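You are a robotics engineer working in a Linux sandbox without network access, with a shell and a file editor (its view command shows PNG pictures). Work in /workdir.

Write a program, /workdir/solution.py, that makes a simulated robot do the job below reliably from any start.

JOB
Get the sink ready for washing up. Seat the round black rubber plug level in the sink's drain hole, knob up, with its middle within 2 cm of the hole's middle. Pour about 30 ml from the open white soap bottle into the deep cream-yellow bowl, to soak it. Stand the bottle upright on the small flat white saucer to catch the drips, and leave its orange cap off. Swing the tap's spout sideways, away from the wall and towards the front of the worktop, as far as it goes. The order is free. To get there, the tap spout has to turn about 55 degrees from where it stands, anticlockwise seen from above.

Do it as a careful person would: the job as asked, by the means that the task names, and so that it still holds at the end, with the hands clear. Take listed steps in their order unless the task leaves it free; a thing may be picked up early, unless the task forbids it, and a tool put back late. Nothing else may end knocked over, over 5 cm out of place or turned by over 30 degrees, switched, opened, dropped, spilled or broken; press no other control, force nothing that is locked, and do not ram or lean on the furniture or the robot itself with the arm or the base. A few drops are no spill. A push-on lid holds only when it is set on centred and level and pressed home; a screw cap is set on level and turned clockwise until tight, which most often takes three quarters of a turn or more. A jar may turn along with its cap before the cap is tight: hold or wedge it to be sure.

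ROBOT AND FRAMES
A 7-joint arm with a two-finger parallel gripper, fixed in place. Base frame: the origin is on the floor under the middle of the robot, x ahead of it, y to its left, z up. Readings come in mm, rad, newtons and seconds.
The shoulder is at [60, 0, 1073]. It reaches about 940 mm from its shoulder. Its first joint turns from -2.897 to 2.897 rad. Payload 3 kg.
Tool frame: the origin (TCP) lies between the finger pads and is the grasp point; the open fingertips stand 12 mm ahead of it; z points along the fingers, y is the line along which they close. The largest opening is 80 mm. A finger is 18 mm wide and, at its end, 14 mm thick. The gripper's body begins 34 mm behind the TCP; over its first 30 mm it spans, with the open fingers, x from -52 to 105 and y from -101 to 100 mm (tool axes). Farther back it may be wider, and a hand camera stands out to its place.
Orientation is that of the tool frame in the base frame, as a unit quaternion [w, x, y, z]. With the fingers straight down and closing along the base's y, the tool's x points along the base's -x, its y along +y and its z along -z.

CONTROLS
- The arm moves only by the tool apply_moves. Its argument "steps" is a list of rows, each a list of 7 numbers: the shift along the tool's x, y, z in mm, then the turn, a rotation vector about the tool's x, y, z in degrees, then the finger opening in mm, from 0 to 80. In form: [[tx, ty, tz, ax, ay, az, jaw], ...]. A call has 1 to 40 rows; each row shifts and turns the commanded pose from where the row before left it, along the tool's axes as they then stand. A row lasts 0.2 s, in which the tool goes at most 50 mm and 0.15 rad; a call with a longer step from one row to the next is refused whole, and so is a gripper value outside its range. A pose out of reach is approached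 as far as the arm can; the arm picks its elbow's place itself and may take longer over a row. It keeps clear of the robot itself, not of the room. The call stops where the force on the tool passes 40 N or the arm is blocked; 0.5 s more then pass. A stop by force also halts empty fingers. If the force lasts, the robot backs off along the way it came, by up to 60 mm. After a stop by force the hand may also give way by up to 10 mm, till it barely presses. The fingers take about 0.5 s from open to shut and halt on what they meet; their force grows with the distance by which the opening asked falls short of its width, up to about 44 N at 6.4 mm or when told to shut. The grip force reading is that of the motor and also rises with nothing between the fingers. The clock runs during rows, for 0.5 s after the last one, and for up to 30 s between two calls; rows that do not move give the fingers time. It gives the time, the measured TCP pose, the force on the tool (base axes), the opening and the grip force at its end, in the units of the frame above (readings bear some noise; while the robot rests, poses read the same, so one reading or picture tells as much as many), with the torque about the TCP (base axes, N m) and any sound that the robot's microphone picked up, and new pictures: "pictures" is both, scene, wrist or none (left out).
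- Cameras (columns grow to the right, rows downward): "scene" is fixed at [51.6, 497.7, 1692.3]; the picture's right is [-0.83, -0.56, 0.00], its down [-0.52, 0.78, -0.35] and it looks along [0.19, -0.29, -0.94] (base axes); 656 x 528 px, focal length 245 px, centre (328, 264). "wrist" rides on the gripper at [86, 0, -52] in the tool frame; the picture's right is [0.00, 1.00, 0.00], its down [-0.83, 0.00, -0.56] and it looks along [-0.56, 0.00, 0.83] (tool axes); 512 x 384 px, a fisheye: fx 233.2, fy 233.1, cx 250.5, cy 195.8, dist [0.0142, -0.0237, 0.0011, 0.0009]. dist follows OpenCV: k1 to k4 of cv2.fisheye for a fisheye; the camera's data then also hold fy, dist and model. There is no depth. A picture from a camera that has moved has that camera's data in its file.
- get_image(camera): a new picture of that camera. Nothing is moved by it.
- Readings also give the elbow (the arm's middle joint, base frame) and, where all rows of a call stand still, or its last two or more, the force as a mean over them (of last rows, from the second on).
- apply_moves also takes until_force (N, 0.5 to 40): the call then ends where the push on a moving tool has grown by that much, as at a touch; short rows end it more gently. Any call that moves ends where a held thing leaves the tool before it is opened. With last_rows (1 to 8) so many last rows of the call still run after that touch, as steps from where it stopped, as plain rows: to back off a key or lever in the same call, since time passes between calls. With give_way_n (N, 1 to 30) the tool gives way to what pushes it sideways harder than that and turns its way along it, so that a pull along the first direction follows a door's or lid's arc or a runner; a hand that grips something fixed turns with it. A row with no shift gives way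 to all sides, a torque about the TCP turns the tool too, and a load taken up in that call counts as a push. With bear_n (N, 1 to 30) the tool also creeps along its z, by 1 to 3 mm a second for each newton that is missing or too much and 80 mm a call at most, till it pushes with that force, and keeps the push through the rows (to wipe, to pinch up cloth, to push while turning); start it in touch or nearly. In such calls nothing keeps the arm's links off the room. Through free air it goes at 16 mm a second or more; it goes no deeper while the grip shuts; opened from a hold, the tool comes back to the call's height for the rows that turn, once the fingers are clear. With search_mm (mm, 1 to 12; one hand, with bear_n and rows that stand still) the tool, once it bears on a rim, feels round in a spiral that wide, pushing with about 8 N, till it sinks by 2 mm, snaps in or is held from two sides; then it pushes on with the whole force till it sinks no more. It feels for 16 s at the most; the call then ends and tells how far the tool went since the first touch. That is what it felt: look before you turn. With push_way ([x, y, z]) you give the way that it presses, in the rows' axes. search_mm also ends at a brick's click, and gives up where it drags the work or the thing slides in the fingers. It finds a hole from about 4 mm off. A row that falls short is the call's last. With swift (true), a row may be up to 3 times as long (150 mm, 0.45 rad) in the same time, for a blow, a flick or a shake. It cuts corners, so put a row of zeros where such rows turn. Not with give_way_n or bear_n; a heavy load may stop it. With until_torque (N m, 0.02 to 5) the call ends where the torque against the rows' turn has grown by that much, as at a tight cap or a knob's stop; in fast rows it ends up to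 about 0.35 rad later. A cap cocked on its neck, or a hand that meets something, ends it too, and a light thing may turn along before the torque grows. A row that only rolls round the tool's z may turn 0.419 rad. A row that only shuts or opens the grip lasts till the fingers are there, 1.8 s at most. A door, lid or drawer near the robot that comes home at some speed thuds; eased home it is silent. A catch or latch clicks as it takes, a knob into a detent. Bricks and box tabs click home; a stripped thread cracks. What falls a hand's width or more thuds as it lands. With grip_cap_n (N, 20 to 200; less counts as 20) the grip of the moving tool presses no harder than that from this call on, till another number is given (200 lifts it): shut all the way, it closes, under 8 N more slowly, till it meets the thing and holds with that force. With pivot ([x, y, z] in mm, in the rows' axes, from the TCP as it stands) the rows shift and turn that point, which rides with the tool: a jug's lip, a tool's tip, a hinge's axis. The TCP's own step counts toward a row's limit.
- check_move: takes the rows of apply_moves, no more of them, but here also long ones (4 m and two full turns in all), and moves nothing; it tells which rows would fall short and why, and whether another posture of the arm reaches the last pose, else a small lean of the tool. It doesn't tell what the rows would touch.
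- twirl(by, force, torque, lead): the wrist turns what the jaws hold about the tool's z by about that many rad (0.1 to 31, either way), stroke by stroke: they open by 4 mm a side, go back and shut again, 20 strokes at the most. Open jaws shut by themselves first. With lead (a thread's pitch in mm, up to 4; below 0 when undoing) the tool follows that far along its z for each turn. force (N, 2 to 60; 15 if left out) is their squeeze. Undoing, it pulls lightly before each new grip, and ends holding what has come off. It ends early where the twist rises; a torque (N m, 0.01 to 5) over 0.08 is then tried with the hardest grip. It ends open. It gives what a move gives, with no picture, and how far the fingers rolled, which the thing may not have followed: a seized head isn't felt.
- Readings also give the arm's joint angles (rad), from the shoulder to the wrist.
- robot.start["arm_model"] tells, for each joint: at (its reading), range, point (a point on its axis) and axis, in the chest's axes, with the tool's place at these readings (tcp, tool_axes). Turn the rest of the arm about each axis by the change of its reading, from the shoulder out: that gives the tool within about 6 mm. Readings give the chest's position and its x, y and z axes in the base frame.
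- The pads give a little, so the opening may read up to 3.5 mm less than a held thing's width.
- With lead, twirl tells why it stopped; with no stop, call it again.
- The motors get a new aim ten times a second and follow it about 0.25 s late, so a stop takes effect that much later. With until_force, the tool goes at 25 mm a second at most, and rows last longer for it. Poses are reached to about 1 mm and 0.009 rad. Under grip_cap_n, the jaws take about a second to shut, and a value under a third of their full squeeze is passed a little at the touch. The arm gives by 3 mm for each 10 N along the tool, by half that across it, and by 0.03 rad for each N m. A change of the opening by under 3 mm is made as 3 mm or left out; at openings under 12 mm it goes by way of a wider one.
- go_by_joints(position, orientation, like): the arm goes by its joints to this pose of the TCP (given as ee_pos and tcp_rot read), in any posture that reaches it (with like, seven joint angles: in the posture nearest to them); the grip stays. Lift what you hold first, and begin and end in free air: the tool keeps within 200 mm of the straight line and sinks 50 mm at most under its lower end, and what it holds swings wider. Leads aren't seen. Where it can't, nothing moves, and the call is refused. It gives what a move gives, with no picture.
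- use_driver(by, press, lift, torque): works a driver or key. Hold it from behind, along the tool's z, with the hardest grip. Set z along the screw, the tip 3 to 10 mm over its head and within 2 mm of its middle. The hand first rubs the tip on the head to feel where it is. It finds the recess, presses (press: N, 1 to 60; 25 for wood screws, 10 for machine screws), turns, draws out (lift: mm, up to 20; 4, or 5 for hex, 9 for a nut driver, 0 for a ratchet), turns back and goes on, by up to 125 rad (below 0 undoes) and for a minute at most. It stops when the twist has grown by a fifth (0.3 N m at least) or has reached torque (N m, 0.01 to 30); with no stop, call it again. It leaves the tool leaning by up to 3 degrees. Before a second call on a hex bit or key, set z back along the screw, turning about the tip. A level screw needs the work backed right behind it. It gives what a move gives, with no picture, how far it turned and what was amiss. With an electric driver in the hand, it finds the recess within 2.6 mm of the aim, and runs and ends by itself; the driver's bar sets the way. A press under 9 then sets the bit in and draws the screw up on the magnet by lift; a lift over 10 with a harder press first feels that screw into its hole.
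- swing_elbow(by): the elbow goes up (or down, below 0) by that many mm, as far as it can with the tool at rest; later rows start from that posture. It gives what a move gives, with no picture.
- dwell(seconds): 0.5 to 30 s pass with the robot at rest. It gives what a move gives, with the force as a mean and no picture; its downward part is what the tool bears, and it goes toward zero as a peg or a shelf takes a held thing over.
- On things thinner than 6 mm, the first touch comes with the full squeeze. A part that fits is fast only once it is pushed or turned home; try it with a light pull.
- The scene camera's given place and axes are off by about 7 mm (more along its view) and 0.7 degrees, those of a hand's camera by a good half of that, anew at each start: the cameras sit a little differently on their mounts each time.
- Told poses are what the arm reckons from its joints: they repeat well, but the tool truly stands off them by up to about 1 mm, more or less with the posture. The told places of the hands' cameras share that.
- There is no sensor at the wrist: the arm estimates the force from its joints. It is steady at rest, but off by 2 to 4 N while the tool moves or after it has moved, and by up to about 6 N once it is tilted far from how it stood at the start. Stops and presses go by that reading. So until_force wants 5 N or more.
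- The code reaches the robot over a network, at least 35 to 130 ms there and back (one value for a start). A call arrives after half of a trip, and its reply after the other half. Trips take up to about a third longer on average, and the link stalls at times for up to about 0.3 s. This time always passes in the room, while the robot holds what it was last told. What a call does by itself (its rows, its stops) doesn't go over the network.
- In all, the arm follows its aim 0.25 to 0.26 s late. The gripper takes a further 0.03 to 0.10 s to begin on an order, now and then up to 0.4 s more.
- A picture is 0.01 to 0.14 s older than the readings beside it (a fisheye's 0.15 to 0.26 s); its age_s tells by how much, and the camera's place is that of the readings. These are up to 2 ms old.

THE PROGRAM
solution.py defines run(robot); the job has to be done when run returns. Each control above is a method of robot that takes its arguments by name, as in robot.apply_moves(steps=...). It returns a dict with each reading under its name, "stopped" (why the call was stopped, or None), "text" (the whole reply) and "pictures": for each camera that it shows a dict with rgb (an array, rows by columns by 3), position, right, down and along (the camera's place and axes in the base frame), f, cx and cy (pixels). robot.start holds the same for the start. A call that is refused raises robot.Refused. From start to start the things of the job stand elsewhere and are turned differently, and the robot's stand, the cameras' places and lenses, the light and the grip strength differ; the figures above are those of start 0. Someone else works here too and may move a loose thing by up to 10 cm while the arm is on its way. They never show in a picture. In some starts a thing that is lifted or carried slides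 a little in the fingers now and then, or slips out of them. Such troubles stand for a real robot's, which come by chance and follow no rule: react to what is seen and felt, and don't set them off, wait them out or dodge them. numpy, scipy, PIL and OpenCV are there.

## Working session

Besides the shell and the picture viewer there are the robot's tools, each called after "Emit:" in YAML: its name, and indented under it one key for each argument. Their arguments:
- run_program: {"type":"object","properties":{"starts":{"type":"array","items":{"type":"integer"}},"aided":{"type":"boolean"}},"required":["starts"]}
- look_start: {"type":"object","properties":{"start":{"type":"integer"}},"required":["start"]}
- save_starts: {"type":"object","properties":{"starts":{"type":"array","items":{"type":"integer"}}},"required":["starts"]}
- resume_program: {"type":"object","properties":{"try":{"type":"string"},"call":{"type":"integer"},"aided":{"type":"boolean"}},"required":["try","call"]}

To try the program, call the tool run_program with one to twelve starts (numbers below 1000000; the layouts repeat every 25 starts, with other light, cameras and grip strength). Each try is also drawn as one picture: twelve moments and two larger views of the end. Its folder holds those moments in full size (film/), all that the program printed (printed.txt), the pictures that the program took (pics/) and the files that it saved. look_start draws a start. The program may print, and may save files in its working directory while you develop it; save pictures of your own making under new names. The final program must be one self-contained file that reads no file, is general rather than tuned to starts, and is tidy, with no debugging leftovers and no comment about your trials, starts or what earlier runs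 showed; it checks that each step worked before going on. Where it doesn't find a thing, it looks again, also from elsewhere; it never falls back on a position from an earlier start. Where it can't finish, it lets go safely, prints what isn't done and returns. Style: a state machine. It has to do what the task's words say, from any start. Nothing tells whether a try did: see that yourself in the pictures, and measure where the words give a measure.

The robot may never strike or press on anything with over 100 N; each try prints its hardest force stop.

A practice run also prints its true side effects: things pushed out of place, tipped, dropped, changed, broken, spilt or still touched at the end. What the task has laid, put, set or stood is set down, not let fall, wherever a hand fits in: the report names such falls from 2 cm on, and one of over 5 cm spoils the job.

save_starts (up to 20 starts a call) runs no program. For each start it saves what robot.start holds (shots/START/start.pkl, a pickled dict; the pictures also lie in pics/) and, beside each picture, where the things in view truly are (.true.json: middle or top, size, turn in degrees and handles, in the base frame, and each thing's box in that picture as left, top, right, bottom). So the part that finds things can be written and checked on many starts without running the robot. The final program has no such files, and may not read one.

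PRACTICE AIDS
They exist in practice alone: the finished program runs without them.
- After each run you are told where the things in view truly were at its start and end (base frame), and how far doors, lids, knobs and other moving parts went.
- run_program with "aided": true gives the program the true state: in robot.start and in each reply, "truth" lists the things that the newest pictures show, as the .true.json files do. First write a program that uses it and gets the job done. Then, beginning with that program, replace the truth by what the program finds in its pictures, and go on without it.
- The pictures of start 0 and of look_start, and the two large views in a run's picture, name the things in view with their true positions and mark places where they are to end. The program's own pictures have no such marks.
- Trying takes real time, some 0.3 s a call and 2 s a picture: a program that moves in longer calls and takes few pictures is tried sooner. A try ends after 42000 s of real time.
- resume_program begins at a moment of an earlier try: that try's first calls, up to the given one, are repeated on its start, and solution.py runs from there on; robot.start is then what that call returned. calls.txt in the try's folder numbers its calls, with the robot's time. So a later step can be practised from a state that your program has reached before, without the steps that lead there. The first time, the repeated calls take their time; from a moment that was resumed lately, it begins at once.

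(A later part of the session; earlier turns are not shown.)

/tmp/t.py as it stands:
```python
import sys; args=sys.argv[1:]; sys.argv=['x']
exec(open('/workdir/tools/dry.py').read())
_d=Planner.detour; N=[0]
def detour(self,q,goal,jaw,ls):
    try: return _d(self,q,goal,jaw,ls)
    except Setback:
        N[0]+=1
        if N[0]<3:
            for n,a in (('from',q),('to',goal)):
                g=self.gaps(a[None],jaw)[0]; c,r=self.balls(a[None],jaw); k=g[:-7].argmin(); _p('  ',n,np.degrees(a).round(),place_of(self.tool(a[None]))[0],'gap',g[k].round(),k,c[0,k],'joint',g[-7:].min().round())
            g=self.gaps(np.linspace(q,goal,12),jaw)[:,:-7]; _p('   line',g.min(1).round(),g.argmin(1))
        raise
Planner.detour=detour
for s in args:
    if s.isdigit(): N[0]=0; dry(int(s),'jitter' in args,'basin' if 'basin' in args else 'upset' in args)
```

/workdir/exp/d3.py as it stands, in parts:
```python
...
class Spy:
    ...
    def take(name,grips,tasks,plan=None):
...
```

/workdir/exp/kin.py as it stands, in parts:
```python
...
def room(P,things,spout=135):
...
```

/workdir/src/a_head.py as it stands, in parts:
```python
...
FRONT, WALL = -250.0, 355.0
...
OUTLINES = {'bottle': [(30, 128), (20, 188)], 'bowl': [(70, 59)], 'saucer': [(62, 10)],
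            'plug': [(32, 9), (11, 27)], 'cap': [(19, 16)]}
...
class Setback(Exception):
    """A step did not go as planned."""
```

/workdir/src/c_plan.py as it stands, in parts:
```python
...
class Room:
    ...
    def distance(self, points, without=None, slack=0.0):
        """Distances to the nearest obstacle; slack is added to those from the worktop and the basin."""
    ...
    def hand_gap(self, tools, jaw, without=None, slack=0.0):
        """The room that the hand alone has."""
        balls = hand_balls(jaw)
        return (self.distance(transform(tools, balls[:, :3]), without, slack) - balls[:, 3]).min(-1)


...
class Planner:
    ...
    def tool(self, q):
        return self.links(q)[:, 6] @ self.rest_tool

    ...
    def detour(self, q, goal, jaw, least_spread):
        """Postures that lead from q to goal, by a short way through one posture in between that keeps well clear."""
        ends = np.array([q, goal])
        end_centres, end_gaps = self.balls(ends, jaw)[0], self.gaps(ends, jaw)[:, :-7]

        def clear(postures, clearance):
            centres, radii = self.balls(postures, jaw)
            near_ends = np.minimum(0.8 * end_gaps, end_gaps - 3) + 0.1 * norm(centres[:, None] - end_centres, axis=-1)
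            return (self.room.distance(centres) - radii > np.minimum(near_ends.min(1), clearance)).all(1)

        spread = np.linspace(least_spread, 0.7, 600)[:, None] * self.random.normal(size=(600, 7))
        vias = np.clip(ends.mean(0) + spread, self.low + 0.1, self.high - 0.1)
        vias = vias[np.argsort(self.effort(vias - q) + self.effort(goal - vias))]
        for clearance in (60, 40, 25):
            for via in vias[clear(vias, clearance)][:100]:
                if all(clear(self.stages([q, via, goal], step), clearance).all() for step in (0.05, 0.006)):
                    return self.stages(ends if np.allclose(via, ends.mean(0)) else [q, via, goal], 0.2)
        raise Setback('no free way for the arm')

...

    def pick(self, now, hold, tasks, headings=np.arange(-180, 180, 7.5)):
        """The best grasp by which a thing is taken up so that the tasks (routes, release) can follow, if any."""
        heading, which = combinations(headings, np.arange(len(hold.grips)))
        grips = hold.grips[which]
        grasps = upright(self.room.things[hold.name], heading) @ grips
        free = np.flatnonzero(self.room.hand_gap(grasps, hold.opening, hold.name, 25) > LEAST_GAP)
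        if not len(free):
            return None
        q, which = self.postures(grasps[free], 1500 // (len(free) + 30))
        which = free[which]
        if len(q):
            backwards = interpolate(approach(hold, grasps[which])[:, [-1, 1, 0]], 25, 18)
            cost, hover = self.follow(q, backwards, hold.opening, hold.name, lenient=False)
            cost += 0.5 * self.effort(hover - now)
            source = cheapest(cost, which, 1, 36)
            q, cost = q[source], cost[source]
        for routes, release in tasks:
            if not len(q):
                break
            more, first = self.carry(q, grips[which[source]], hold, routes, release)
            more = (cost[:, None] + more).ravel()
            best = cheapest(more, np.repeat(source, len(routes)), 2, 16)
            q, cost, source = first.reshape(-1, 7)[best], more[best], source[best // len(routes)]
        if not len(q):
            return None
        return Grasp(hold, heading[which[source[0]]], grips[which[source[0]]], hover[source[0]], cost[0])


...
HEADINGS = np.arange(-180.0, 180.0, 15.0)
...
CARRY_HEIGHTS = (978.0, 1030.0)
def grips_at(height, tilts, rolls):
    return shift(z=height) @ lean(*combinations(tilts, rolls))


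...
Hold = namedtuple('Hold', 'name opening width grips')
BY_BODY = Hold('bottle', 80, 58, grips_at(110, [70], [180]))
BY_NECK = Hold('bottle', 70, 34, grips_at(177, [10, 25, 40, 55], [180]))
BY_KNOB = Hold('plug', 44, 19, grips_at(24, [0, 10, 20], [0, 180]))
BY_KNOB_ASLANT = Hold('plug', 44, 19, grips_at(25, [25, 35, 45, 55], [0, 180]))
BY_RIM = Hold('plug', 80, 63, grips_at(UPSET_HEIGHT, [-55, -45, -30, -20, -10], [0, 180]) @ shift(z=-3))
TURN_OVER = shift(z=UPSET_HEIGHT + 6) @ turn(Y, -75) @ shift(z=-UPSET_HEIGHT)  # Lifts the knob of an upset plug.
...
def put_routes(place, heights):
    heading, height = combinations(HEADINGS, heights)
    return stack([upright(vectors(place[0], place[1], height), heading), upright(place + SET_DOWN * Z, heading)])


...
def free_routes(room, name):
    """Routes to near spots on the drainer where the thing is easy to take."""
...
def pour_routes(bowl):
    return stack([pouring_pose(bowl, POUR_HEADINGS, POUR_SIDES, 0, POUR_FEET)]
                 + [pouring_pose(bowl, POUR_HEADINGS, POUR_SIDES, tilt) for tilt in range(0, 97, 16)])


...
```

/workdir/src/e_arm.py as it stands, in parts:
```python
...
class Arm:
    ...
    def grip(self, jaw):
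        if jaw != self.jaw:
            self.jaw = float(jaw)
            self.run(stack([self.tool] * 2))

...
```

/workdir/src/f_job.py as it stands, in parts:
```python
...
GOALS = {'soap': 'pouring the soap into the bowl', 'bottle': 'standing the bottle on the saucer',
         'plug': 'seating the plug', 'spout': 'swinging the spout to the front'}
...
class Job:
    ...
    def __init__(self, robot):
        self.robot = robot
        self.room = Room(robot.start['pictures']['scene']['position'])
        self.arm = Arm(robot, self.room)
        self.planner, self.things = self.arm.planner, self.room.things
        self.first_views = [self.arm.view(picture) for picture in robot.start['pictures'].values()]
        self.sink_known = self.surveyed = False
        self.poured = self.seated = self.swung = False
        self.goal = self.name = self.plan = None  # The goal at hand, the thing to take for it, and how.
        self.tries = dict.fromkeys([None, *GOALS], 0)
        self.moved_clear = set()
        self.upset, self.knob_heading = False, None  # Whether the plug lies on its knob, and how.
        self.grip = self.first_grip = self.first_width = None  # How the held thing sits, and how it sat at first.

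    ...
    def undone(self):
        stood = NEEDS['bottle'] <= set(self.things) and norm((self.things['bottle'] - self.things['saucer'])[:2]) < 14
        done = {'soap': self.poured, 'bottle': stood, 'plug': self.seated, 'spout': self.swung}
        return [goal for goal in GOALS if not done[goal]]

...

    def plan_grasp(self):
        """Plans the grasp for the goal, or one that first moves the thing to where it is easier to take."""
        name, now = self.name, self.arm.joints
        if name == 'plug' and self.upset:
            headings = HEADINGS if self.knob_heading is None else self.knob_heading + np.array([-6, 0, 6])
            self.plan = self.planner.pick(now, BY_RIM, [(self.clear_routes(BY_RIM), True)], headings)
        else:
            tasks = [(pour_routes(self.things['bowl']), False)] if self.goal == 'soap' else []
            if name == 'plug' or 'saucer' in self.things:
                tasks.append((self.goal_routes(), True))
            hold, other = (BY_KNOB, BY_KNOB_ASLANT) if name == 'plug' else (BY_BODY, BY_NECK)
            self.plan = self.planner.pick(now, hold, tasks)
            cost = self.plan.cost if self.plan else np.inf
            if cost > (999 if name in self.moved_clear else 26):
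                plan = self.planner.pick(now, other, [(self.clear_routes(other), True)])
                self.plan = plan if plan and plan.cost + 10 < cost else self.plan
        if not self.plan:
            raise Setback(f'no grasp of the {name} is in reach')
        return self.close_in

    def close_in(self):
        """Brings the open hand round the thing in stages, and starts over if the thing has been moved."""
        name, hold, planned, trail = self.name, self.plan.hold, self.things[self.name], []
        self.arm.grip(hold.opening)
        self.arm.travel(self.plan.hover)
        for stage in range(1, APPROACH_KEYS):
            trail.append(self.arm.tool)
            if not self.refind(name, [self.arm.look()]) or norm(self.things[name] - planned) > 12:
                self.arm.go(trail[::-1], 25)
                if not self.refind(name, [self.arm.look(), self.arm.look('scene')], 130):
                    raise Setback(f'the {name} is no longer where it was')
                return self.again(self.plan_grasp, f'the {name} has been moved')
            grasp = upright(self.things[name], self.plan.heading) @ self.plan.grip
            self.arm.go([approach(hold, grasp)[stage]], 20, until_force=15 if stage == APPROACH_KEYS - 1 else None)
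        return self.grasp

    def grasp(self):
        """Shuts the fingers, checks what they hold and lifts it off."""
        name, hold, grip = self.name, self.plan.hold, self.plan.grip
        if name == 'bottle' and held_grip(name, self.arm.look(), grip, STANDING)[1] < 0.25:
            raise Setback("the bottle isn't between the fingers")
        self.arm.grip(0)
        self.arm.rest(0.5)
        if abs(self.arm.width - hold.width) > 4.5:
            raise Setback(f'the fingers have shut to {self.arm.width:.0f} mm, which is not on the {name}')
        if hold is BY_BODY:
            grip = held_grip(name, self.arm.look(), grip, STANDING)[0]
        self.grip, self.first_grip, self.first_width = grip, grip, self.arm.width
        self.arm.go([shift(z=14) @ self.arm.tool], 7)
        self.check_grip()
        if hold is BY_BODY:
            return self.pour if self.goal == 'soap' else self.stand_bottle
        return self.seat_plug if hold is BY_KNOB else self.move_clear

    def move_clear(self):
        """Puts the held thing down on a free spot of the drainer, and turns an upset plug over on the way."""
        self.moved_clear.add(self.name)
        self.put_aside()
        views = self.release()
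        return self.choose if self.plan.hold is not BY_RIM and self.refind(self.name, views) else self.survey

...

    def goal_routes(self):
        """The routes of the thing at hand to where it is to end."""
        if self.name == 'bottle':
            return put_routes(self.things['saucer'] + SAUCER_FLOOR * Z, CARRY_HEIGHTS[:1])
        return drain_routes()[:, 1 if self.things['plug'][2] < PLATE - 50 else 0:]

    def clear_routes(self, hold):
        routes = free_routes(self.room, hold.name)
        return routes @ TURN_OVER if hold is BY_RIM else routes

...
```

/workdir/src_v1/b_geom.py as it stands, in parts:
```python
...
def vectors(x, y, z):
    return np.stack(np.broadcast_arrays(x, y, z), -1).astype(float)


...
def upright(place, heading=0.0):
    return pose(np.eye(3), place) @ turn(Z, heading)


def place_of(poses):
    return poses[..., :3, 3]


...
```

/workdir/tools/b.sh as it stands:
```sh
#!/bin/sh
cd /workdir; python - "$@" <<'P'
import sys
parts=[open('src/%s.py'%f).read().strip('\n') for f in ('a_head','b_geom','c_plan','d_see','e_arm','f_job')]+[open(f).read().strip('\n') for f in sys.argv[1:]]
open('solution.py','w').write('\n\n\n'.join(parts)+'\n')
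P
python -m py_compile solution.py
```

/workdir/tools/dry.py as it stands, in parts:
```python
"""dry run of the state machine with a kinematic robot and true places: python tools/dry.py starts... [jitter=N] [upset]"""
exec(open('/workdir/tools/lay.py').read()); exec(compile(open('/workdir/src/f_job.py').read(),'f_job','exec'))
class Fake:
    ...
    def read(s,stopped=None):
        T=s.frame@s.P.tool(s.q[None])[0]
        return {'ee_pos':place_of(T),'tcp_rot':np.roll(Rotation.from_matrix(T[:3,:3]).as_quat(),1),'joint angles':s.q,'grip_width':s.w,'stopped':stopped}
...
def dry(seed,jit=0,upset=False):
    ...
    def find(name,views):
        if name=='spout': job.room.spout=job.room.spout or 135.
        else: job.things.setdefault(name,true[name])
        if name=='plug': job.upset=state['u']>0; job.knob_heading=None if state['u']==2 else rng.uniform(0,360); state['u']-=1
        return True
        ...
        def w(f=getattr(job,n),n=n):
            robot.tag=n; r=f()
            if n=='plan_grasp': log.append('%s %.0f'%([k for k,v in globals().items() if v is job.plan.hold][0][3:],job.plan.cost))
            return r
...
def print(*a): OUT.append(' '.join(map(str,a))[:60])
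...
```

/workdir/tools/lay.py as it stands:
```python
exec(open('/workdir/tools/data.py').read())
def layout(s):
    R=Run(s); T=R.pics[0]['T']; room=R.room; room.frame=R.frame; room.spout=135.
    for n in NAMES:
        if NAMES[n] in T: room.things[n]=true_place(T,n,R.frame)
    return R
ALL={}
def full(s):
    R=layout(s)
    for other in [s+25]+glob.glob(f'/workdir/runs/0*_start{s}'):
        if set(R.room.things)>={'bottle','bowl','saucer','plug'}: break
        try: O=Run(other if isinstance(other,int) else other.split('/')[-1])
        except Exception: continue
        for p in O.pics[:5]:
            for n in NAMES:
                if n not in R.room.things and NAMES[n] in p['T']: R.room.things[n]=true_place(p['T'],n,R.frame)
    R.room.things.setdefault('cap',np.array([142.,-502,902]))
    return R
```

```bash
cd /workdir && export OMP_NUM_THREADS=1 OPENBLAS_NUM_THREADS=1 && sed -i 's/for via in vias\[clear(vias, clearance)\]\[:100\]:/for via in vias[clear(vias, clearance)]:/' src/c_plan.py && python /tmp/t.py 9 && (python tools/dry.py $(seq 25 2 74) jitter > /tmp/d0.txt 2>&1 &  python tools/dry.py $(seq 26 2 74) jitter > /tmp/d1.txt 2>&1; wait); sort -n /tmp/d0.txt /tmp/d1.txt | sed "s/'//g; s/ far .* cpu/ cpu/"
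```

```text
9 BODY 14 KNOB 14 | {'joints': (51, 'survey'), 'rows': (19, 'seat_plug')} far -265 t 141 cpu 14 | All done.
25 BODY 14 KNOB_ASLANT 6 KNOB 7 | {joints: (51, survey), rows: (22, seat_plug)} cpu 29 | All done.
26 BODY 14 KNOB 13 | {joints: (50, close_in), rows: (15, seat_plug)} cpu 12 | All done.
27 BODY 14 KNOB 26 | {joints: (50, survey), rows: (15, seat_plug)} cpu 10 | All done.
28 BODY 14 KNOB 10 | {joints: (51, survey), rows: (22, seat_plug)} cpu 12 | All done.
29 NECK 22 BODY 14 KNOB_ASLANT 5 KNOB 10 | {rows: (22, seat_plug), joints: (51, survey)} cpu 39 | All done.
30 BODY 14 KNOB 18 | {joints: (51, survey), rows: (9, seat_plug)} cpu 12 | All done.
31 BODY 14 KNOB 23 | {joints: (51, survey), rows: (9, seat_plug)} cpu 11 | All done.
32 BODY 14 KNOB 13 | {joints: (51, survey), rows: (19, seat_plug)} cpu 11 | All done.
33 BODY 14 KNOB 13 | {joints: (50, swing_spout), rows: (20, seat_plug)} cpu 11 | All done.
34 BODY 14 KNOB 7 | {joints: (51, survey), rows: (21, seat_plug)} cpu 13 | All done.
35 BODY 14 KNOB 12 | {joints: (51, survey), rows: (15, seat_plug)} cpu 14 | All done.
36 BODY 14 KNOB 19 | {joints: (51, survey), rows: (16, close_in)} cpu 12 | All done.
37 BODY 14 KNOB 12 | {joints: (51, survey), rows: (19, seat_plug)} cpu 9 | All done.
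38 NECK 19 BODY 14 KNOB 23 | {rows: (14, seat_plug), joints: (41, survey)} cpu 31 | All done.
39 BODY 14 KNOB 17 | {joints: (51, close_in), rows: (15, seat_plug)} cpu 13 | All done.
40 BODY 14 KNOB_ASLANT 5 KNOB 9 | {joints: (50, close_in), rows: (22, seat_plug)} cpu 27 | All done.
41 BODY 14 KNOB_ASLANT 21 KNOB 8 | {joints: (49, close_in), rows: (11, move_clear)} cpu 15 | All done.
42 BODY 14 KNOB 16 | {joints: (51, survey), rows: (15, seat_plug)} cpu 13 | All done.
43 BODY 14 KNOB 12 | {joints: (51, survey), rows: (15, seat_plug)} cpu 15 | All done.
44 BODY 14 KNOB 11 | {joints: (51, survey), rows: (15, seat_plug)} cpu 13 | All done.
45 NECK 11 BODY 14 KNOB 7 | {rows: (20, seat_plug), joints: (51, survey)} cpu 17 | All done.
46 BODY 14 KNOB 7 | {joints: (49, close_in), rows: (22, seat_plug)} cpu 13 | All done.
47 BODY 14 KNOB 8 | {joints: (51, survey), rows: (22, seat_plug)} cpu 11 | All done.
48 BODY 14 KNOB 13 | {joints: (51, survey), rows: (9, seat_plug)} cpu 13 | All done.
49 BODY 14 KNOB 12 | {joints: (51, survey), rows: (15, seat_plug)} cpu 13 | All done.
50 BODY 14 KNOB 23 | {joints: (51, survey), rows: (15, seat_plug)} cpu 14 | All done.
51 BODY 14 KNOB 12 | {joints: (51, survey), rows: (15, seat_plug)} cpu 12 | All done.
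52 BODY 14 KNOB_ASLANT 8 KNOB 10 | {joints: (51, survey), rows: (20, close_in)} cpu 20 | All done.
53 BODY 14 KNOB 9 | {joints: (51, survey), rows: (22, seat_plug)} cpu 12 | All done.
54 NECK 23 BODY 14 KNOB 18 | {rows: (20, close_in), joints: (51, survey)} cpu 19 | All done.
55 BODY 14 KNOB 7 | {joints: (51, swing_spout), rows: (22, seat_plug)} cpu 12 | All done.
56 BODY 14 KNOB 16 | {joints: (51, survey), rows: (15, seat_plug)} cpu 10 | All done.
57 BODY 14 KNOB 13 | {joints: (51, survey), rows: (15, seat_plug)} cpu 11 | All done.
58 BODY 14 | {joints: (45, swing_spout), rows: (24, pour)} cpu 19 | plan_grasp: no grasp of the plug is in reach plan_grasp: no grasp of the plug is in reach plan_grasp: no grasp of the plug is in reach plan_grasp: no grasp of the plug is in reach
59 BODY 14 KNOB 14 | {joints: (51, survey), rows: (19, seat_plug)} cpu 13 | All done.
60 BODY 14 KNOB 7 | {joints: (51, survey), rows: (22, seat_plug)} cpu 13 | All done.
61 BODY 14 KNOB 13 | {joints: (50, close_in), rows: (15, seat_plug)} cpu 13 | All done.
62 BODY 14 KNOB 25 | {joints: (51, survey), rows: (9, seat_plug)} cpu 10 | All done.
63 NECK 19 BODY 14 KNOB 10 | {rows: (16, seat_plug), joints: (51, survey)} cpu 28 | All done.
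64 BODY 15 KNOB 14 | {joints: (51, survey), rows: (15, seat_plug)} cpu 13 | All done.
65 BODY 15 KNOB 8 | {joints: (51, survey), rows: (19, seat_plug)} cpu 12 | All done.
66 BODY 14 KNOB 7 | {joints: (50, close_in), rows: (22, seat_plug)} cpu 11 | All done.
67 BODY 14 KNOB 11 | {joints: (49, survey), rows: (18, seat_plug)} cpu 13 | All done.
68 BODY 14 KNOB 12 | {joints: (51, survey), rows: (15, seat_plug)} cpu 14 | All done.
69 BODY 14 KNOB 8 | {joints: (50, swing_spout), rows: (22, seat_plug)} cpu 13 | All done.
70 NECK 4 BODY 14 KNOB 7 | {rows: (21, seat_plug), joints: (51, survey)} cpu 16 | All done.
71 BODY 14 KNOB 12 | {joints: (51, survey), rows: (15, seat_plug)} cpu 13 | All done.
72 BODY 14 KNOB 21 | {joints: (51, survey), rows: (9, seat_plug)} cpu 10 | All done.
73 BODY 14 KNOB 7 | {joints: (51, survey), rows: (22, seat_plug)} cpu 12 | All done.
74 BODY 14 KNOB 12 | {joints: (51, survey), rows: (15, seat_plug)} cpu 12 | All done.
```

```bash
cd /workdir && export OMP_NUM_THREADS=1 OPENBLAS_NUM_THREADS=1 && cat > /tmp/s.py <<'E'
exec(open('/workdir/tools/lay.py').read())
R=full(8); P=R.planner; room=R.room; print({k:v.round() for k,v in room.things.items()})
room.things['bottle']=room.things['saucer']+8*Z
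p0=room.things['plug'].copy()
print('hand gap best over headings: rows y, cols x')
xs=np.arange(20,221,20); print('     ',xs)
for y in range(-200,-341,-20):
    row=[]
    for x in xs:
        p=vectors(x,y,902); g=upright(p,np.arange(-180,180,7.5)[:,None])@BY_KNOB_ASLANT.grips
        free=room.distance(p+8*Z,'plug',np.inf)>33
        row.append('%4d'%room.hand_gap(g,44,'plug',25).max() if free else '   .')
    print(y,*row)
rng=np.random.default_rng(58); n='plug'
for _ in range(200):
    a=rng.uniform(0,6.3); p=p0+rng.uniform(40,100)*vectors(np.cos(a),np.sin(a),0)
    if R.room.distance(p+10*Z,n,np.inf)>OUTLINES[n][0][0]+3 and p[0]>FRONT+OUTLINES[n][0][0] and p[1]<-205: print(p); break
E
python /tmp/s.py; grep -h "true" runs/016_start8/log.txt | grep "search plug" | head -12
```

```text
{'bottle': array([  72., -385.,  902.]), 'bowl': array([ -69., -364.,  902.]), 'saucer': array([-103., -662.,  900.]), 'plug': array([  78., -238.,  902.]), 'cap': array([ 142., -502.,  902.])}
hand gap best over headings: rows y, cols x
      [ 20  40  60  80 100 120 140 160 180 200 220]
-200   39   37   32   26   17    3    .    .    .    .    .
-220   39   33   25   20   14    0    .    .    .    .   19
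-240   31   27   19   11    8   13   14   19   29   31   29
-260   22   12    6    9   11   19   29   35   37   37   37
-280    6    1    8   19   21   29   37   37   39   39   37
-300    0    7   14   32   35   37   38   39   39   39   39
-320    .   15   32   37   38   39   39   39   39   39   39
-340    .   16   33   39   39   39   39   39   39   39   39
[ 106.5 -277.8  902. ]
   search plug 4 [  79.2 -239.1  902. ] 0.83 true [  78.3 -239.6  902. ]
   search plug 4 [  2.3  -8.7 749. ] 0.47 true [  78.3 -239.6  902. ]
   search plug 1 [  77.1 -239.9  902. ] 0.81 true [  78.3 -239.6  902. ]
   search plug 1 [  76.9 -240.1  902. ] 0.81 true [  78.3 -239.6  902. ]
   search plug 1 [  77.2 -240.1  902. ] 0.81 true [  78.3 -239.6  902. ]
   search plug 1 [  77.4 -240.4  902. ] 0.81 true [  78.3 -239.6  902. ]
   search plug 2 [ -83.5 -227.5  902. ] 0.86 true [ -81.5 -228.1  902. ]
   search plug 1 [ -80.7 -228.4  902. ] 0.81 true [ -81.5 -228.1  902. ]
   search plug 1 [ -80.6 -228.1  902. ] 0.81 true [ -81.5 -228.1  902. ]
   search plug 1 [ -80.2 -228.2  902. ] 0.78 true [ -81.5 -228.1  902. ]
   search plug 1 [ -62.2 -203.8  902. ] 0.23 true [-137.4 -241.5  902. ]
   search plug 2 [-135.5 -241.4  902. ] 0.75 true [-137.4 -241.5  902. ]
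```

```bash
cd /workdir && export OMP_NUM_THREADS=1 OPENBLAS_NUM_THREADS=1 && cat > /tmp/s.py <<'E'
exec(open('/workdir/tools/lay.py').read())
R=full(8); P=R.planner; room=R.room
room.things['bottle']=room.things['saucer']+8*Z
q0=np.array(R.start['joint angles'])
for name,hold in (('aslant',BY_KNOB_ASLANT),('knob',BY_KNOB),('wide',Hold('plug',44,19,grips_at(25,[0,15,25,35,45,55,60],[0,180])))):
  for p in [(106.5,-277.8),(100,-240),(140,-260),(180,-280),(60,-270),(200,-240),(140,-320),(200,-340)]:
    room.things['plug']=vectors(*p,902)
    a=P.pick(q0,hold,[]); b=P.pick(q0,hold,[(free_routes(room,'plug'),True)]) if a else None
    print(name,p,*[(r.heading,round(r.cost),r.grip[:3,2].round(1),r.grip[1,1].round()) if r else None for r in (a,b)])
print(place_of(inv(room.frame)@P.chest))
E
python /tmp/s.py | sed 's/np.float64//g; s/array//g'
```

```text
aslant (106.5, -277.8) ((75.0), 29, ([ 0.7,  0. , -0.7]), (-1.0)) None
aslant (100, -240) ((-37.5), 32, ([ 0.8,  0. , -0.6]), (-1.0)) ((-37.5), 65, ([ 0.8,  0. , -0.6]), (-1.0))
aslant (140, -260) None None
aslant (180, -280) None None
aslant (60, -270) None None
aslant (200, -240) None None
aslant (140, -320) ((60.0), 8, ([ 0.7,  0. , -0.7]), (-1.0)) ((60.0), 34, ([ 0.7,  0. , -0.7]), (-1.0))
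aslant (200, -340) ((-22.5), 4, ([ 0.4,  0. , -0.9]), (-1.0)) ((-22.5), 8, ([ 0.4,  0. , -0.9]), (-1.0))
knob (106.5, -277.8) None None
knob (100, -240) None None
knob (140, -260) None None
knob (180, -280) None None
knob (60, -270) None None
knob (200, -240) None None
knob (140, -320) ((-52.5), 13, ([ 0.2,  0. , -1. ]), (-1.0)) ((-52.5), 26, ([ 0.2,  0. , -1. ]), (-1.0))
knob (200, -340) ((-22.5), 2, ([ 0.3,  0. , -0.9]), (-1.0)) ((-15.0), 13, ([ 0.3,  0. , -0.9]), (1.0))
wide (106.5, -277.8) ((75.0), 29, ([ 0.7,  0. , -0.7]), (-1.0)) None
wide (100, -240) ((-30.0), 24, ([ 0.9,  0. , -0.5]), (-1.0)) ((-37.5), 61, ([ 0.9,  0. , -0.5]), (-1.0))
wide (140, -260) None None
wide (180, -280) None None
wide (60, -270) None None
wide (200, -240) None None
wide (140, -320) ((60.0), 8, ([ 0.7,  0. , -0.7]), (-1.0)) ((60.0), 37, ([ 0.7,  0. , -0.7]), (-1.0))
wide (200, -340) ((37.5), 3, ([ 0.7,  0. , -0.7]), (-1.0)) ((-22.5), 8, ([ 0.4,  0. , -0.9]), (-1.0))
[-687.9  -71.5 1072.9]
```

```bash
cd /workdir && export OMP_NUM_THREADS=1 OPENBLAS_NUM_THREADS=1 && (python tools/dry.py $(seq 75 3 124) jitter > /tmp/d0.txt 2>&1 &  (python tools/dry.py 1 3 7 9 12 upset;python tools/dry.py 0 2 5 9 11 16 basin) > /tmp/d1.txt 2>&1; wait); cat /tmp/d0.txt /tmp/d1.txt | sed "s/'//g; s/ far .* cpu/ cpu/; s/joints: //; s/rows: //" | cut -c1-260
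```

```text
Still running in the background as job /tmp/bash_jobs.1000/dd0d0607c006 (pid 7240).
```

```bash
cat /tmp/bash_jobs.1000/dd0d0607c006/stdout
```

```text
75 BODY 14 KNOB 24 | {(51, survey), (15, seat_plug)} cpu 13 | All done.
78 BODY 14 KNOB 7 | {(51, survey), (22, seat_plug)} cpu 12 | All done.
81 BODY 14 KNOB 15 | {(51, survey), (20, grasp)} cpu 9 | All done.
84 NECK 1 NECK 1 NECK 1 NECK 1 NECK 1 NECK 1 NECK 1 NECK 1 NECK 1 NECK 1 NECK 1 NECK 1 NECK 1 NECK 1 NECK 1 NECK 1 KNOB_ASLANT 3 KNOB_ASLANT 3 KNOB 74 | {(0, seat_plug), (51, survey)} cpu 366 | Not done: pouring the soap into the bowl
Not done: standing 
87 BODY 14 KNOB 25 | {(51, survey), (9, seat_plug)} cpu 14 | All done.
90 BODY 14 KNOB 8 | {(51, survey), (19, seat_plug)} cpu 17 | All done.
93 BODY 14 KNOB 12 | {(51, survey), (15, seat_plug)} cpu 20 | All done.
96 BODY 14 KNOB 12 | {(57, close_in), (15, seat_plug)} cpu 18 | All done.
99 BODY 14 KNOB 12 | {(51, survey), (15, seat_plug)} cpu 17 | All done.
102 BODY 14 KNOB_ASLANT 8 KNOB 7 | {(51, survey), (20, close_in)} cpu 25 | All done.
105 BODY 14 KNOB 7 | {(51, survey), (22, seat_plug)} cpu 19 | All done.
108 BODY 14 KNOB_ASLANT 26 KNOB 10 | {(50, swing_spout), (12, close_in)} cpu 19 | All done.
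111 BODY 14 KNOB 7 | {(51, survey), (22, seat_plug)} cpu 17 | All done.
114 BODY 14 KNOB 8 | {(51, survey), (21, seat_plug)} cpu 18 | All done.
117 BODY 14 KNOB 10 | {(51, survey), (22, seat_plug)} cpu 19 | All done.
120 BODY 14 KNOB 7 | {(51, close_in), (22, seat_plug)} cpu 16 | All done.
123 BODY 14 KNOB 7 | {(51, survey), (22, seat_plug)} cpu 18 | All done.
1 BODY 14 RIM 5 RIM 7 KNOB 7 | {(51, survey), (19, move_clear)} cpu 39 | All done.
3 BODY 14 RIM 5 RIM 6 KNOB 7 | {(51, survey), (19, move_clear)} cpu 38 | All done.
7 BODY 14 RIM 10 RIM 4 KNOB 8 | {(51, close_in), (7, move_clear)} cpu 39 | All done.
9 BODY 14 RIM 4 RIM 28 KNOB 17 | {(47, swing_spout), (-4, move_clear)} cpu 37 | All done.
12 BODY 14 RIM 6 RIM 5 KNOB 8 | {(51, survey), (9, seat_plug)} cpu 39 | All done.
0 BODY 14 | {(43, swing_spout), (24, pour)} cpu 26 | plan_grasp: no grasp of the plug is in reach plan_grasp: no grasp of the plug is in reach plan_grasp: no grasp of the plug is in reach plan_grasp: no grasp of the plug is in reach
2 BODY 14 KNOB 39 | {(51, survey), (5, close_in)} cpu 16 | plan_grasp: no grasp of the plug is in reach plan_grasp: no grasp of the plug is in reach All done.
5 BODY 14 | {(41, survey), (24, pour)} cpu 21 | plan_grasp: no grasp of the plug is in reach plan_grasp: no grasp of the plug is in reach plan_grasp: no grasp of the plug is in reach plan_grasp: no grasp of the plug is in reach
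9 BODY 14 | {(43, swing_spout), (24, pour)} cpu 22 | plan_grasp: no grasp of the plug is in reach plan_grasp: no grasp of the plug is in reach plan_grasp: no grasp of the plug is in reach plan_grasp: no grasp of the plug is in reach
11 BODY 14 RIM 19 RIM 11 KNOB 8 | {(49, close_in), (7, move_clear)} cpu 26 | All done.
16 BODY 14 KNOB 69 | {(49, close_in), (-4, seat_plug)} cpu 23 | plan_grasp: no grasp of the plug is in reach plan_grasp: no grasp of the plug is in reach All done.
```

```bash
cd /workdir && export OMP_NUM_THREADS=1 OPENBLAS_NUM_THREADS=1 && ls runs/016_start1 && cat runs/016_start1/printed.txt | head -20; grep -n "left the tool" -B12 -A3 runs/016_start1/log.txt | cut -c1-200; cat > /tmp/s.py <<'E'
exec(open('/workdir/tools/lay.py').read())
R=full(9); P=R.planner; room=R.room; q0=np.array(R.start['joint angles'])
rng=np.random.default_rng(84); n='saucer'; p0=room.things[n]
for _ in range(200):
    a=rng.uniform(0,6.3); p=p0+rng.uniform(40,100)*vectors(np.cos(a),np.sin(a),0)
    if R.room.distance(p+10*Z,n,np.inf)>OUTLINES[n][0][0]+3 and p[0]>FRONT+OUTLINES[n][0][0] and p[1]<-205: print(p0,p); break
print(place_of(inv(room.frame)@P.chest))
room.things[n]=p
for h in (BY_BODY,BY_NECK):
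    r=P.pick(q0,h,[(put_routes(p+8*Z,CARRY_HEIGHTS[:1]),True)]); print(r and (r.heading,r.cost))
E
python /tmp/s.py
```

```text
calls.txt
film
film.png
log.txt
meta.pkl
pics
printed.txt
solution.py
Poured about 28 ml.
seat_plug: stopped in row 6: the held thing left the tool; the commanded pose is now the measured one
plan_grasp: no grasp of the plug is in reach
plan_grasp: no grasp of the plug is in reach
plan_grasp: no grasp of the plug is in reach
plan_grasp: no grasp of the plug is in reach
Not done: seating the plug
250-   search plug 1 [-121.9 -278.9  902. ] 0.79 true [-120.5 -278.9  902. ]
251-185 close_in apply3 t 215.5 p [-122.  -278.7  925.3] z [-12 -12 -99] F [-1.8 -0.1 -0.4] w 44.1 0.2   
252-CPU close_in 0.4
253-STATE grasp plug
254-186 grasp apply2 t 216.7 p [-122.  -278.6  925.4] z [-12 -12 -99] F [-1.8  0.6 -0.2] w 19.1 41.7   
255-188 grasp apply2 t 218.8 p [-122.3 -278.9  940.2] z [-12 -12 -99] F [-1.5  0.1 -1.8] w 19.1 41.2   
256-190 grasp get_i0 t 219.9 p [-122.4 -278.9  939.9] z [-12 -12 -99] F [-1.6  0.1 -1.8] w 19.1 41.0  pic58 
257-CPU grasp 0.0
258-STATE seat_plug plug
259-191 seat_plug apply2 t 221.3 p [-122.  -278.7  998.8] z [-12 -12 -99] F [-1.8  2.5 -2. ] w 19.1 40.5   
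260-193 seat_plug get_i0 t 222.4 p [-121.9 -278.6  998.6] z [-12 -12 -99] F [-1.8  2.3 -1.9] w 19.1 40.3  pic59 
261-   held_grip plug [-0.2 -1.5  0.2] piv 0.0 0.82
262:194 seat_plug apply23 t 224.1 p [-118.7 -269.5  999. ] z [ -4 -17 -98] F [-0.7  1.  -0.2] w 0.0 30.3   STOP stopped in row 6: the held thing left the tool; the commanded pose is now the measured o
263-CPU seat_plug 0.3
264:PRINT seat_plug: stopped in row 6: the held thing left the tool; the commanded pose is now the measured one
265-STATE recover plug
266-196 recover apply2 t 227.0 p [-118.7 -269.5  998.9] z [ -4 -17 -98] F [-0.6  1.1 -0.2] w 43.7 0.0   
267-197 recover apply11 t 235.6 p [-114.4 -250.8 1197.3] z [ -4 -17 -98] F [-1.1  1.4 -1.4] w 43.7 0.1   
[-155. -853.  900.] [-164.4 -946.5  900. ]
[-638.   -71.9 1073.1]
None
None
```

```bash
cd /workdir && export OMP_NUM_THREADS=1 OPENBLAS_NUM_THREADS=1 && python - <<'E'
p='src/f_job.py'; s=open(p).read()
a=s.index('    def plan_grasp(self):'); b=s.index('    def close_in(self):')
s=s[:a]+'''    def plan_grasp(self):
        """Plans the grasp for the goal, or one that first moves the thing to where it is easier to take."""
        best, headings = np.inf, np.arange(-180, 180, 7.5)
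        if self.name == 'plug' and self.upset:
            headings = HEADINGS if self.knob_heading is None else self.knob_heading + np.array([-6, 0, 6])
        for penalty, hold, tasks, purpose in self.options():
            plan = self.planner.pick(self.arm.joints, hold, tasks, headings) if best > penalty + 16 else None
            if plan and plan.cost + penalty < best:
                best, self.plan, self.purpose = plan.cost + penalty, plan, purpose
        if best == np.inf:
            raise Setback(f'no grasp of the {self.name} is in reach')
        return self.close_in

'''+s[b:]
s=s.replace('''        if hold is BY_BODY:
            return self.pour if self.goal == 'soap' else self.stand_bottle
        return self.seat_plug if hold is BY_KNOB else self.move_clear
''','''        return self.purpose
''')
s=s.replace('''        self.moved_clear.add(self.name)
''','''        self.moves_aside[self.name] += 1
''')
s=s.replace('''        self.moved_clear = set()
''','''        self.moves_aside = {'bottle': 0, 'plug': 0}
''')
s=s.replace('''        self.goal = self.name = self.plan = None  # The goal at hand, the thing to take for it, and how.
''','''        self.goal = self.name = None  # The goal at hand and the thing to take for it.
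        self.plan = self.purpose = None  # How to take it, and the state that follows.
''')
s=s.replace('''    def goal_routes(self):''','''    def options(self):
        """The ways to go about the goal, best first: a penalty, a hold, what has to follow and the state for it."""
        if self.name == 'plug' and self.upset:
            return [(0, BY_RIM, [(self.clear_routes(BY_RIM), True)], self.move_clear)]
        to_goal = [(self.goal_routes(), True)] if self.name == 'plug' or 'saucer' in self.things else []
        if self.goal == 'soap':
            to_bowl = [(pour_routes(self.things['bowl']), False)]
            options = [(0, BY_BODY, to_bowl + to_goal, self.pour), (60, BY_BODY, to_bowl, self.pour)]
        elif self.goal == 'bottle':
            options = [(0, BY_BODY, to_goal, self.stand_bottle), (5, BY_NECK, to_goal, self.stand_bottle)]
        else:
            options = [(0, BY_KNOB, to_goal, self.seat_plug)]
        moves, hold = self.moves_aside[self.name], BY_NECK if self.name == 'bottle' else BY_KNOB_ASLANT
        if moves < 3:
            options.append((10 + 90 * moves, hold, [(self.clear_routes(hold), True)], self.move_clear))
        return sorted(options, key=lambda option: option[0])

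    def goal_routes(self):''')
open(p,'w').write(s)
p='src/c_plan.py'; s=open(p).read()
s=s.replace("def pick(self, now, hold, tasks, headings=np.arange(-180, 180, 7.5)):","def pick(self, now, hold, tasks, headings):")
open(p,'w').write(s)
E
cat > /tmp/s.py <<'E'
exec(open('/workdir/tools/lay.py').read())
for s in (0,5,9):
  R=full(s); P=R.planner; room=R.room; q0=np.array(R.start['joint angles']); room.things['bottle']=room.things['saucer']+8*Z
  room.things['plug']=vectors(*np.random.default_rng(s).uniform(-90,90,2),749); room.spout=190.
  g=upright(room.things['plug'],HEADINGS[:,None])@BY_RIM.grips
  print(s,room.things['plug'],'hand',room.hand_gap(g,80,'plug',25).max(0).round())
  a=P.pick(q0,BY_RIM,[],HEADINGS); b=a and P.pick(q0,BY_RIM,[(free_routes(room,'plug')@TURN_OVER,True)],HEADINGS); c=a and P.pick(q0,BY_RIM,[(free_routes(room,'plug'),True)],HEADINGS)
  print(*[(r.heading,round(r.cost),r.grip[:3,2].round(1),r.grip[1,1].round()) if r else None for r in (a,b,c)])
E
python /tmp/s.py | sed 's/np.float64//g; s/array//g'
```

```text
0 [ 24.7 -41.4 749. ] hand [ 1. -3. 40. 17. 43. 43. 43. 43. 43. 43.]
((105.0), 1, ([-0.3,  0. , -0.9]), (1.0)) ((135.0), 14, ([-0.2,  0. , -1. ]), (-1.0)) ((120.0), 9, ([-0.3,  0. , -0.9]), (1.0))
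5 [ 54.9  55.4 749. ] hand [27. -3. 43. 17. 43. 43. 43. 43. 36. 43.]
((-135.0), 3, ([-0.2,  0. , -1. ]), (-1.0)) ((-135.0), 19, ([-0.2,  0. , -1. ]), (-1.0)) ((-135.0), 12, ([-0.2,  0. , -1. ]), (-1.0))
9 [ 66.6 -38.4 749. ] hand [21. -3. 43. 17. 43. 43. 43. 43. 33. 43.]
((150.0), 2, ([-0.2,  0. , -1. ]), (-1.0)) ((150.0), 13, ([-0.2,  0. , -1. ]), (-1.0)) ((150.0), 11, ([-0.7,  0. , -0.7]), (1.0))
```

```bash
cd /workdir && export OMP_NUM_THREADS=1 OPENBLAS_NUM_THREADS=1 && python - <<'E'
p='src/f_job.py'; s=open(p).read()
s=s.replace('''        if best == np.inf:
            raise Setback(f'no grasp of the {self.name} is in reach')
''','''        if best == np.inf:
            self.order.sort(key=lambda goal: goal == self.goal)  # The other goals may clear the way.
            raise Setback(f'no grasp of the {self.name} is in reach')
''')
s=s.replace('''        self.tries = dict.fromkeys([None, *GOALS], 0)
''','''        self.order, self.tries = list(GOALS), dict.fromkeys([None, *GOALS], 0)
''')
s=s.replace("return [goal for goal in GOALS if not done[goal]]","return [goal for goal in self.order if not done[goal]]")
open(p,'w').write(s)
p='tools/dry.py'; s=open(p).read()
s=s.replace("job.knob_heading=None if state['u']==2 else rng.uniform(0,360); state['u']-=1","job.knob_heading=None if state['u']==2 else state.get('h')")
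s=s.replace("robot.tag=n; r=f()","robot.tag=n; r=f()\n            if n=='move_clear' and job.plan.hold is BY_RIM: state['u']-=1; state['h']=np.degrees(np.arctan2(*(job.arm.tool@inv(job.plan.grip)@inv(TURN_OVER))[1::-1,0]))")
open(p,'w').write(s)
E
(timeout 560 python tools/dry.py 1 9 12 0 upset > /tmp/d0.txt 2>&1 &  timeout 560 python tools/dry.py 0 2 5 9 16 basin > /tmp/d1.txt 2>&1; wait); cat /tmp/d0.txt /tmp/d1.txt | sed "s/'//g; s/ far .* cpu/ cpu/; s/joints: //; s/rows: //" | cut -c1-260
```

```text
1 BODY 14 RIM 5 RIM 14 KNOB 8 | {(51, survey), (16, close_in)} cpu 53 | All done.
9 BODY 14 RIM 4 RIM 16 KNOB 7 | {(51, survey), (7, move_clear)} cpu 54 | All done.
12 BODY 14 RIM 6 RIM 5 KNOB 9 | {(51, survey), (19, move_clear)} cpu 55 | All done.
0 BODY 14 RIM 10 RIM 19 KNOB 11 | {(51, survey), (7, move_clear)} cpu 51 | All done.
0 BODY 14 RIM 13 RIM 45 KNOB 29 | {(48, close_in), (5, close_in)} cpu 44 | plan_grasp: no grasp of the plug is in reach All done.
2 BODY 14 RIM 6 RIM 68 KNOB 13 | {(42, swing_spout), (2, close_in)} cpu 39 | plan_grasp: no grasp of the plug is in reach All done.
5 BODY 14 RIM 14 | {(40, swing_spout), (7, move_clear)} cpu 33 | plan_grasp: no grasp of the plug is in reach plan_grasp: no grasp of the plug is in reach plan_grasp: no grasp of the plug is in reach plan_grasp: no grasp of the plug is in reach
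9 BODY 14 RIM 10 RIM 20 KNOB 7 | {(44, swing_spout), (11, move_clear)} cpu 38 | plan_grasp: no grasp of the plug is in reach All done.
16 BODY 14 RIM 11 RIM 21 KNOB 7 | {(50, close_in), (7, move_clear)} cpu 47 | plan_grasp: no grasp of the plug is in reach All done.
```

```bash
cd /workdir && cat exp/x_level.py; cat tools/t_level.py; cat tools/show.py
```

```text
def level(job,tag):
    arm,P=job.arm,job.planner; b=job.things['bottle']; cam=np.array([87.4,0.5,-52.6])
    def at(h,dz,dx=0): R=turn(Z,h)@lean(45,180); return pose(R[...,:3,:3],b+(188+dz)*Z-R[...,:3,:3]@cam)@shift(y=dx)
    keys=stack([at(HEADINGS,150),at(HEADINGS,35)]); q,w=P.postures(keys[:,0],8); cost,_=P.follow(q,interpolate(keys[w],30,15),80,'bottle'); cost+=norm((q-arm.joints)*P.EFFORT,axis=1)
    if not np.isfinite(cost).any() or cost.min()>15: log('NO LEVEL'); return
    k=cost.argmin(); h=HEADINGS[w[k]]; arm.grip(80); SPY.tag=tag; arm.travel(q[k])
    for dz,dx in ((90,0),(35,0),(35,-5),(35,5)):
        arm.go([at(h,dz,dx)],20); SPY.tag=tag+' %d'%dz; v=arm.look()
        if dz>50: job.refind('bottle',[v],130); b=job.things['bottle']
    arm.go([at(h,150)])
_choose=Job.choose; DONE=[]
def choose(self):
    if not DONE and 'bottle' in self.things: DONE.append(1); level(self,'levelA')
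    return _choose(self)
Job.choose=choose
def after(job):
    if 'bottle' in job.things: level(job,'levelB')
exec(open('/workdir/tools/data.py').read())
from scipy.optimize import minimize
def level(v,b,Rr=28.5):
    v.clear[:]=1
    def score(P,blur): return sum(v.agreement([(l,P)],blur)[0] for l in ('red','warm'))/2
    x,y,z=combinations(np.arange(-12,12.1,1.5),np.arange(-12,12.1,1.5),np.arange(45,108,2.))
    c=b+vectors(x,y,z); s=score(c[:,None]+circle(Rr,0,48),1.2); c=c[s.argmax()]
    ring=circle(Rr,0,120)
    d=fit_edges(lambda d:[(v,l,v.project(c+d+ring)) for l in ('warm',)],np.array([5,5,9.]),(3,2,2))
    e=fit_edges(lambda d:[(v,l,v.project(c+d+ring)) for l in ('red',)],np.array([5,5,9.]),(3,2,2))
    return (c+d-b)[2],(c+e-b)[2],s.max()
if __name__=='__main__':
  out={}
  for run in sys.argv[1:]:
    R=calibrated(run); res=[]
    for tag in 'AB':
        V=R.views(f'^level{tag} (35) wrist')
        rows=np.array([level(v,true_place(v.p['T'],'bottle',R.room.frame)) for v in V]); res.append(np.median(rows,0))
        print(run,tag,rows[:,0],rows[:,1],(rows[:,2]*100).round())
    out[run]=(res[0]-res[1])[:2]*np.pi*28.5**2/1000; print('   ml',out[run])
import sys,pickle,cv2,re,glob; sys.path.insert(0,'/workdir/tools'); from mont import mont
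def pics(run):
    M=pickle.load(open(f'/workdir/runs/{run}/meta.pkl','rb'))
    for c in ('wrist','scene'):
        fs=sorted(glob.glob(f'/workdir/runs/{run}/pics/*_{c}.png')); ps=[p for p in M['pics'] if p['cam']==c]
        if len(fs)!=len(ps): print('MISMATCH',run,c,len(fs),len(ps))
        for f,p in zip(fs,ps): p['file']=f
    return M
if __name__=='__main__':
    ims=[];lab=[]
    for run in sys.argv[4:]:
        for p in pics(run)['pics']:
            if 'file' in p and re.search(sys.argv[1],p['tag']+' '+p['cam']): ims.append(cv2.resize(cv2.imread(p['file']),(512,384))); lab.append(f"{run[9:]}:{p['n']} {p['tag']}")
    print(len(ims)); mont(ims,'view/a.png',int(sys.argv[2]),float(sys.argv[3]),lab)
```

```bash
cd /workdir && sed -i "s/cost,_=P.follow(q,interpolate(keys\[w\],30,15),80,'bottle');/cost,_=P.follow(q,interpolate(keys[w],30,15),80,'bottle',lenient=False);/" exp/x_level.py && sed -i "s/^def after(job):/def after(job):\n    job.goal=None/" exp/x_level.py && tools/b.sh exp/dev.py exp/x_level.py
```

```text
(no output)
```

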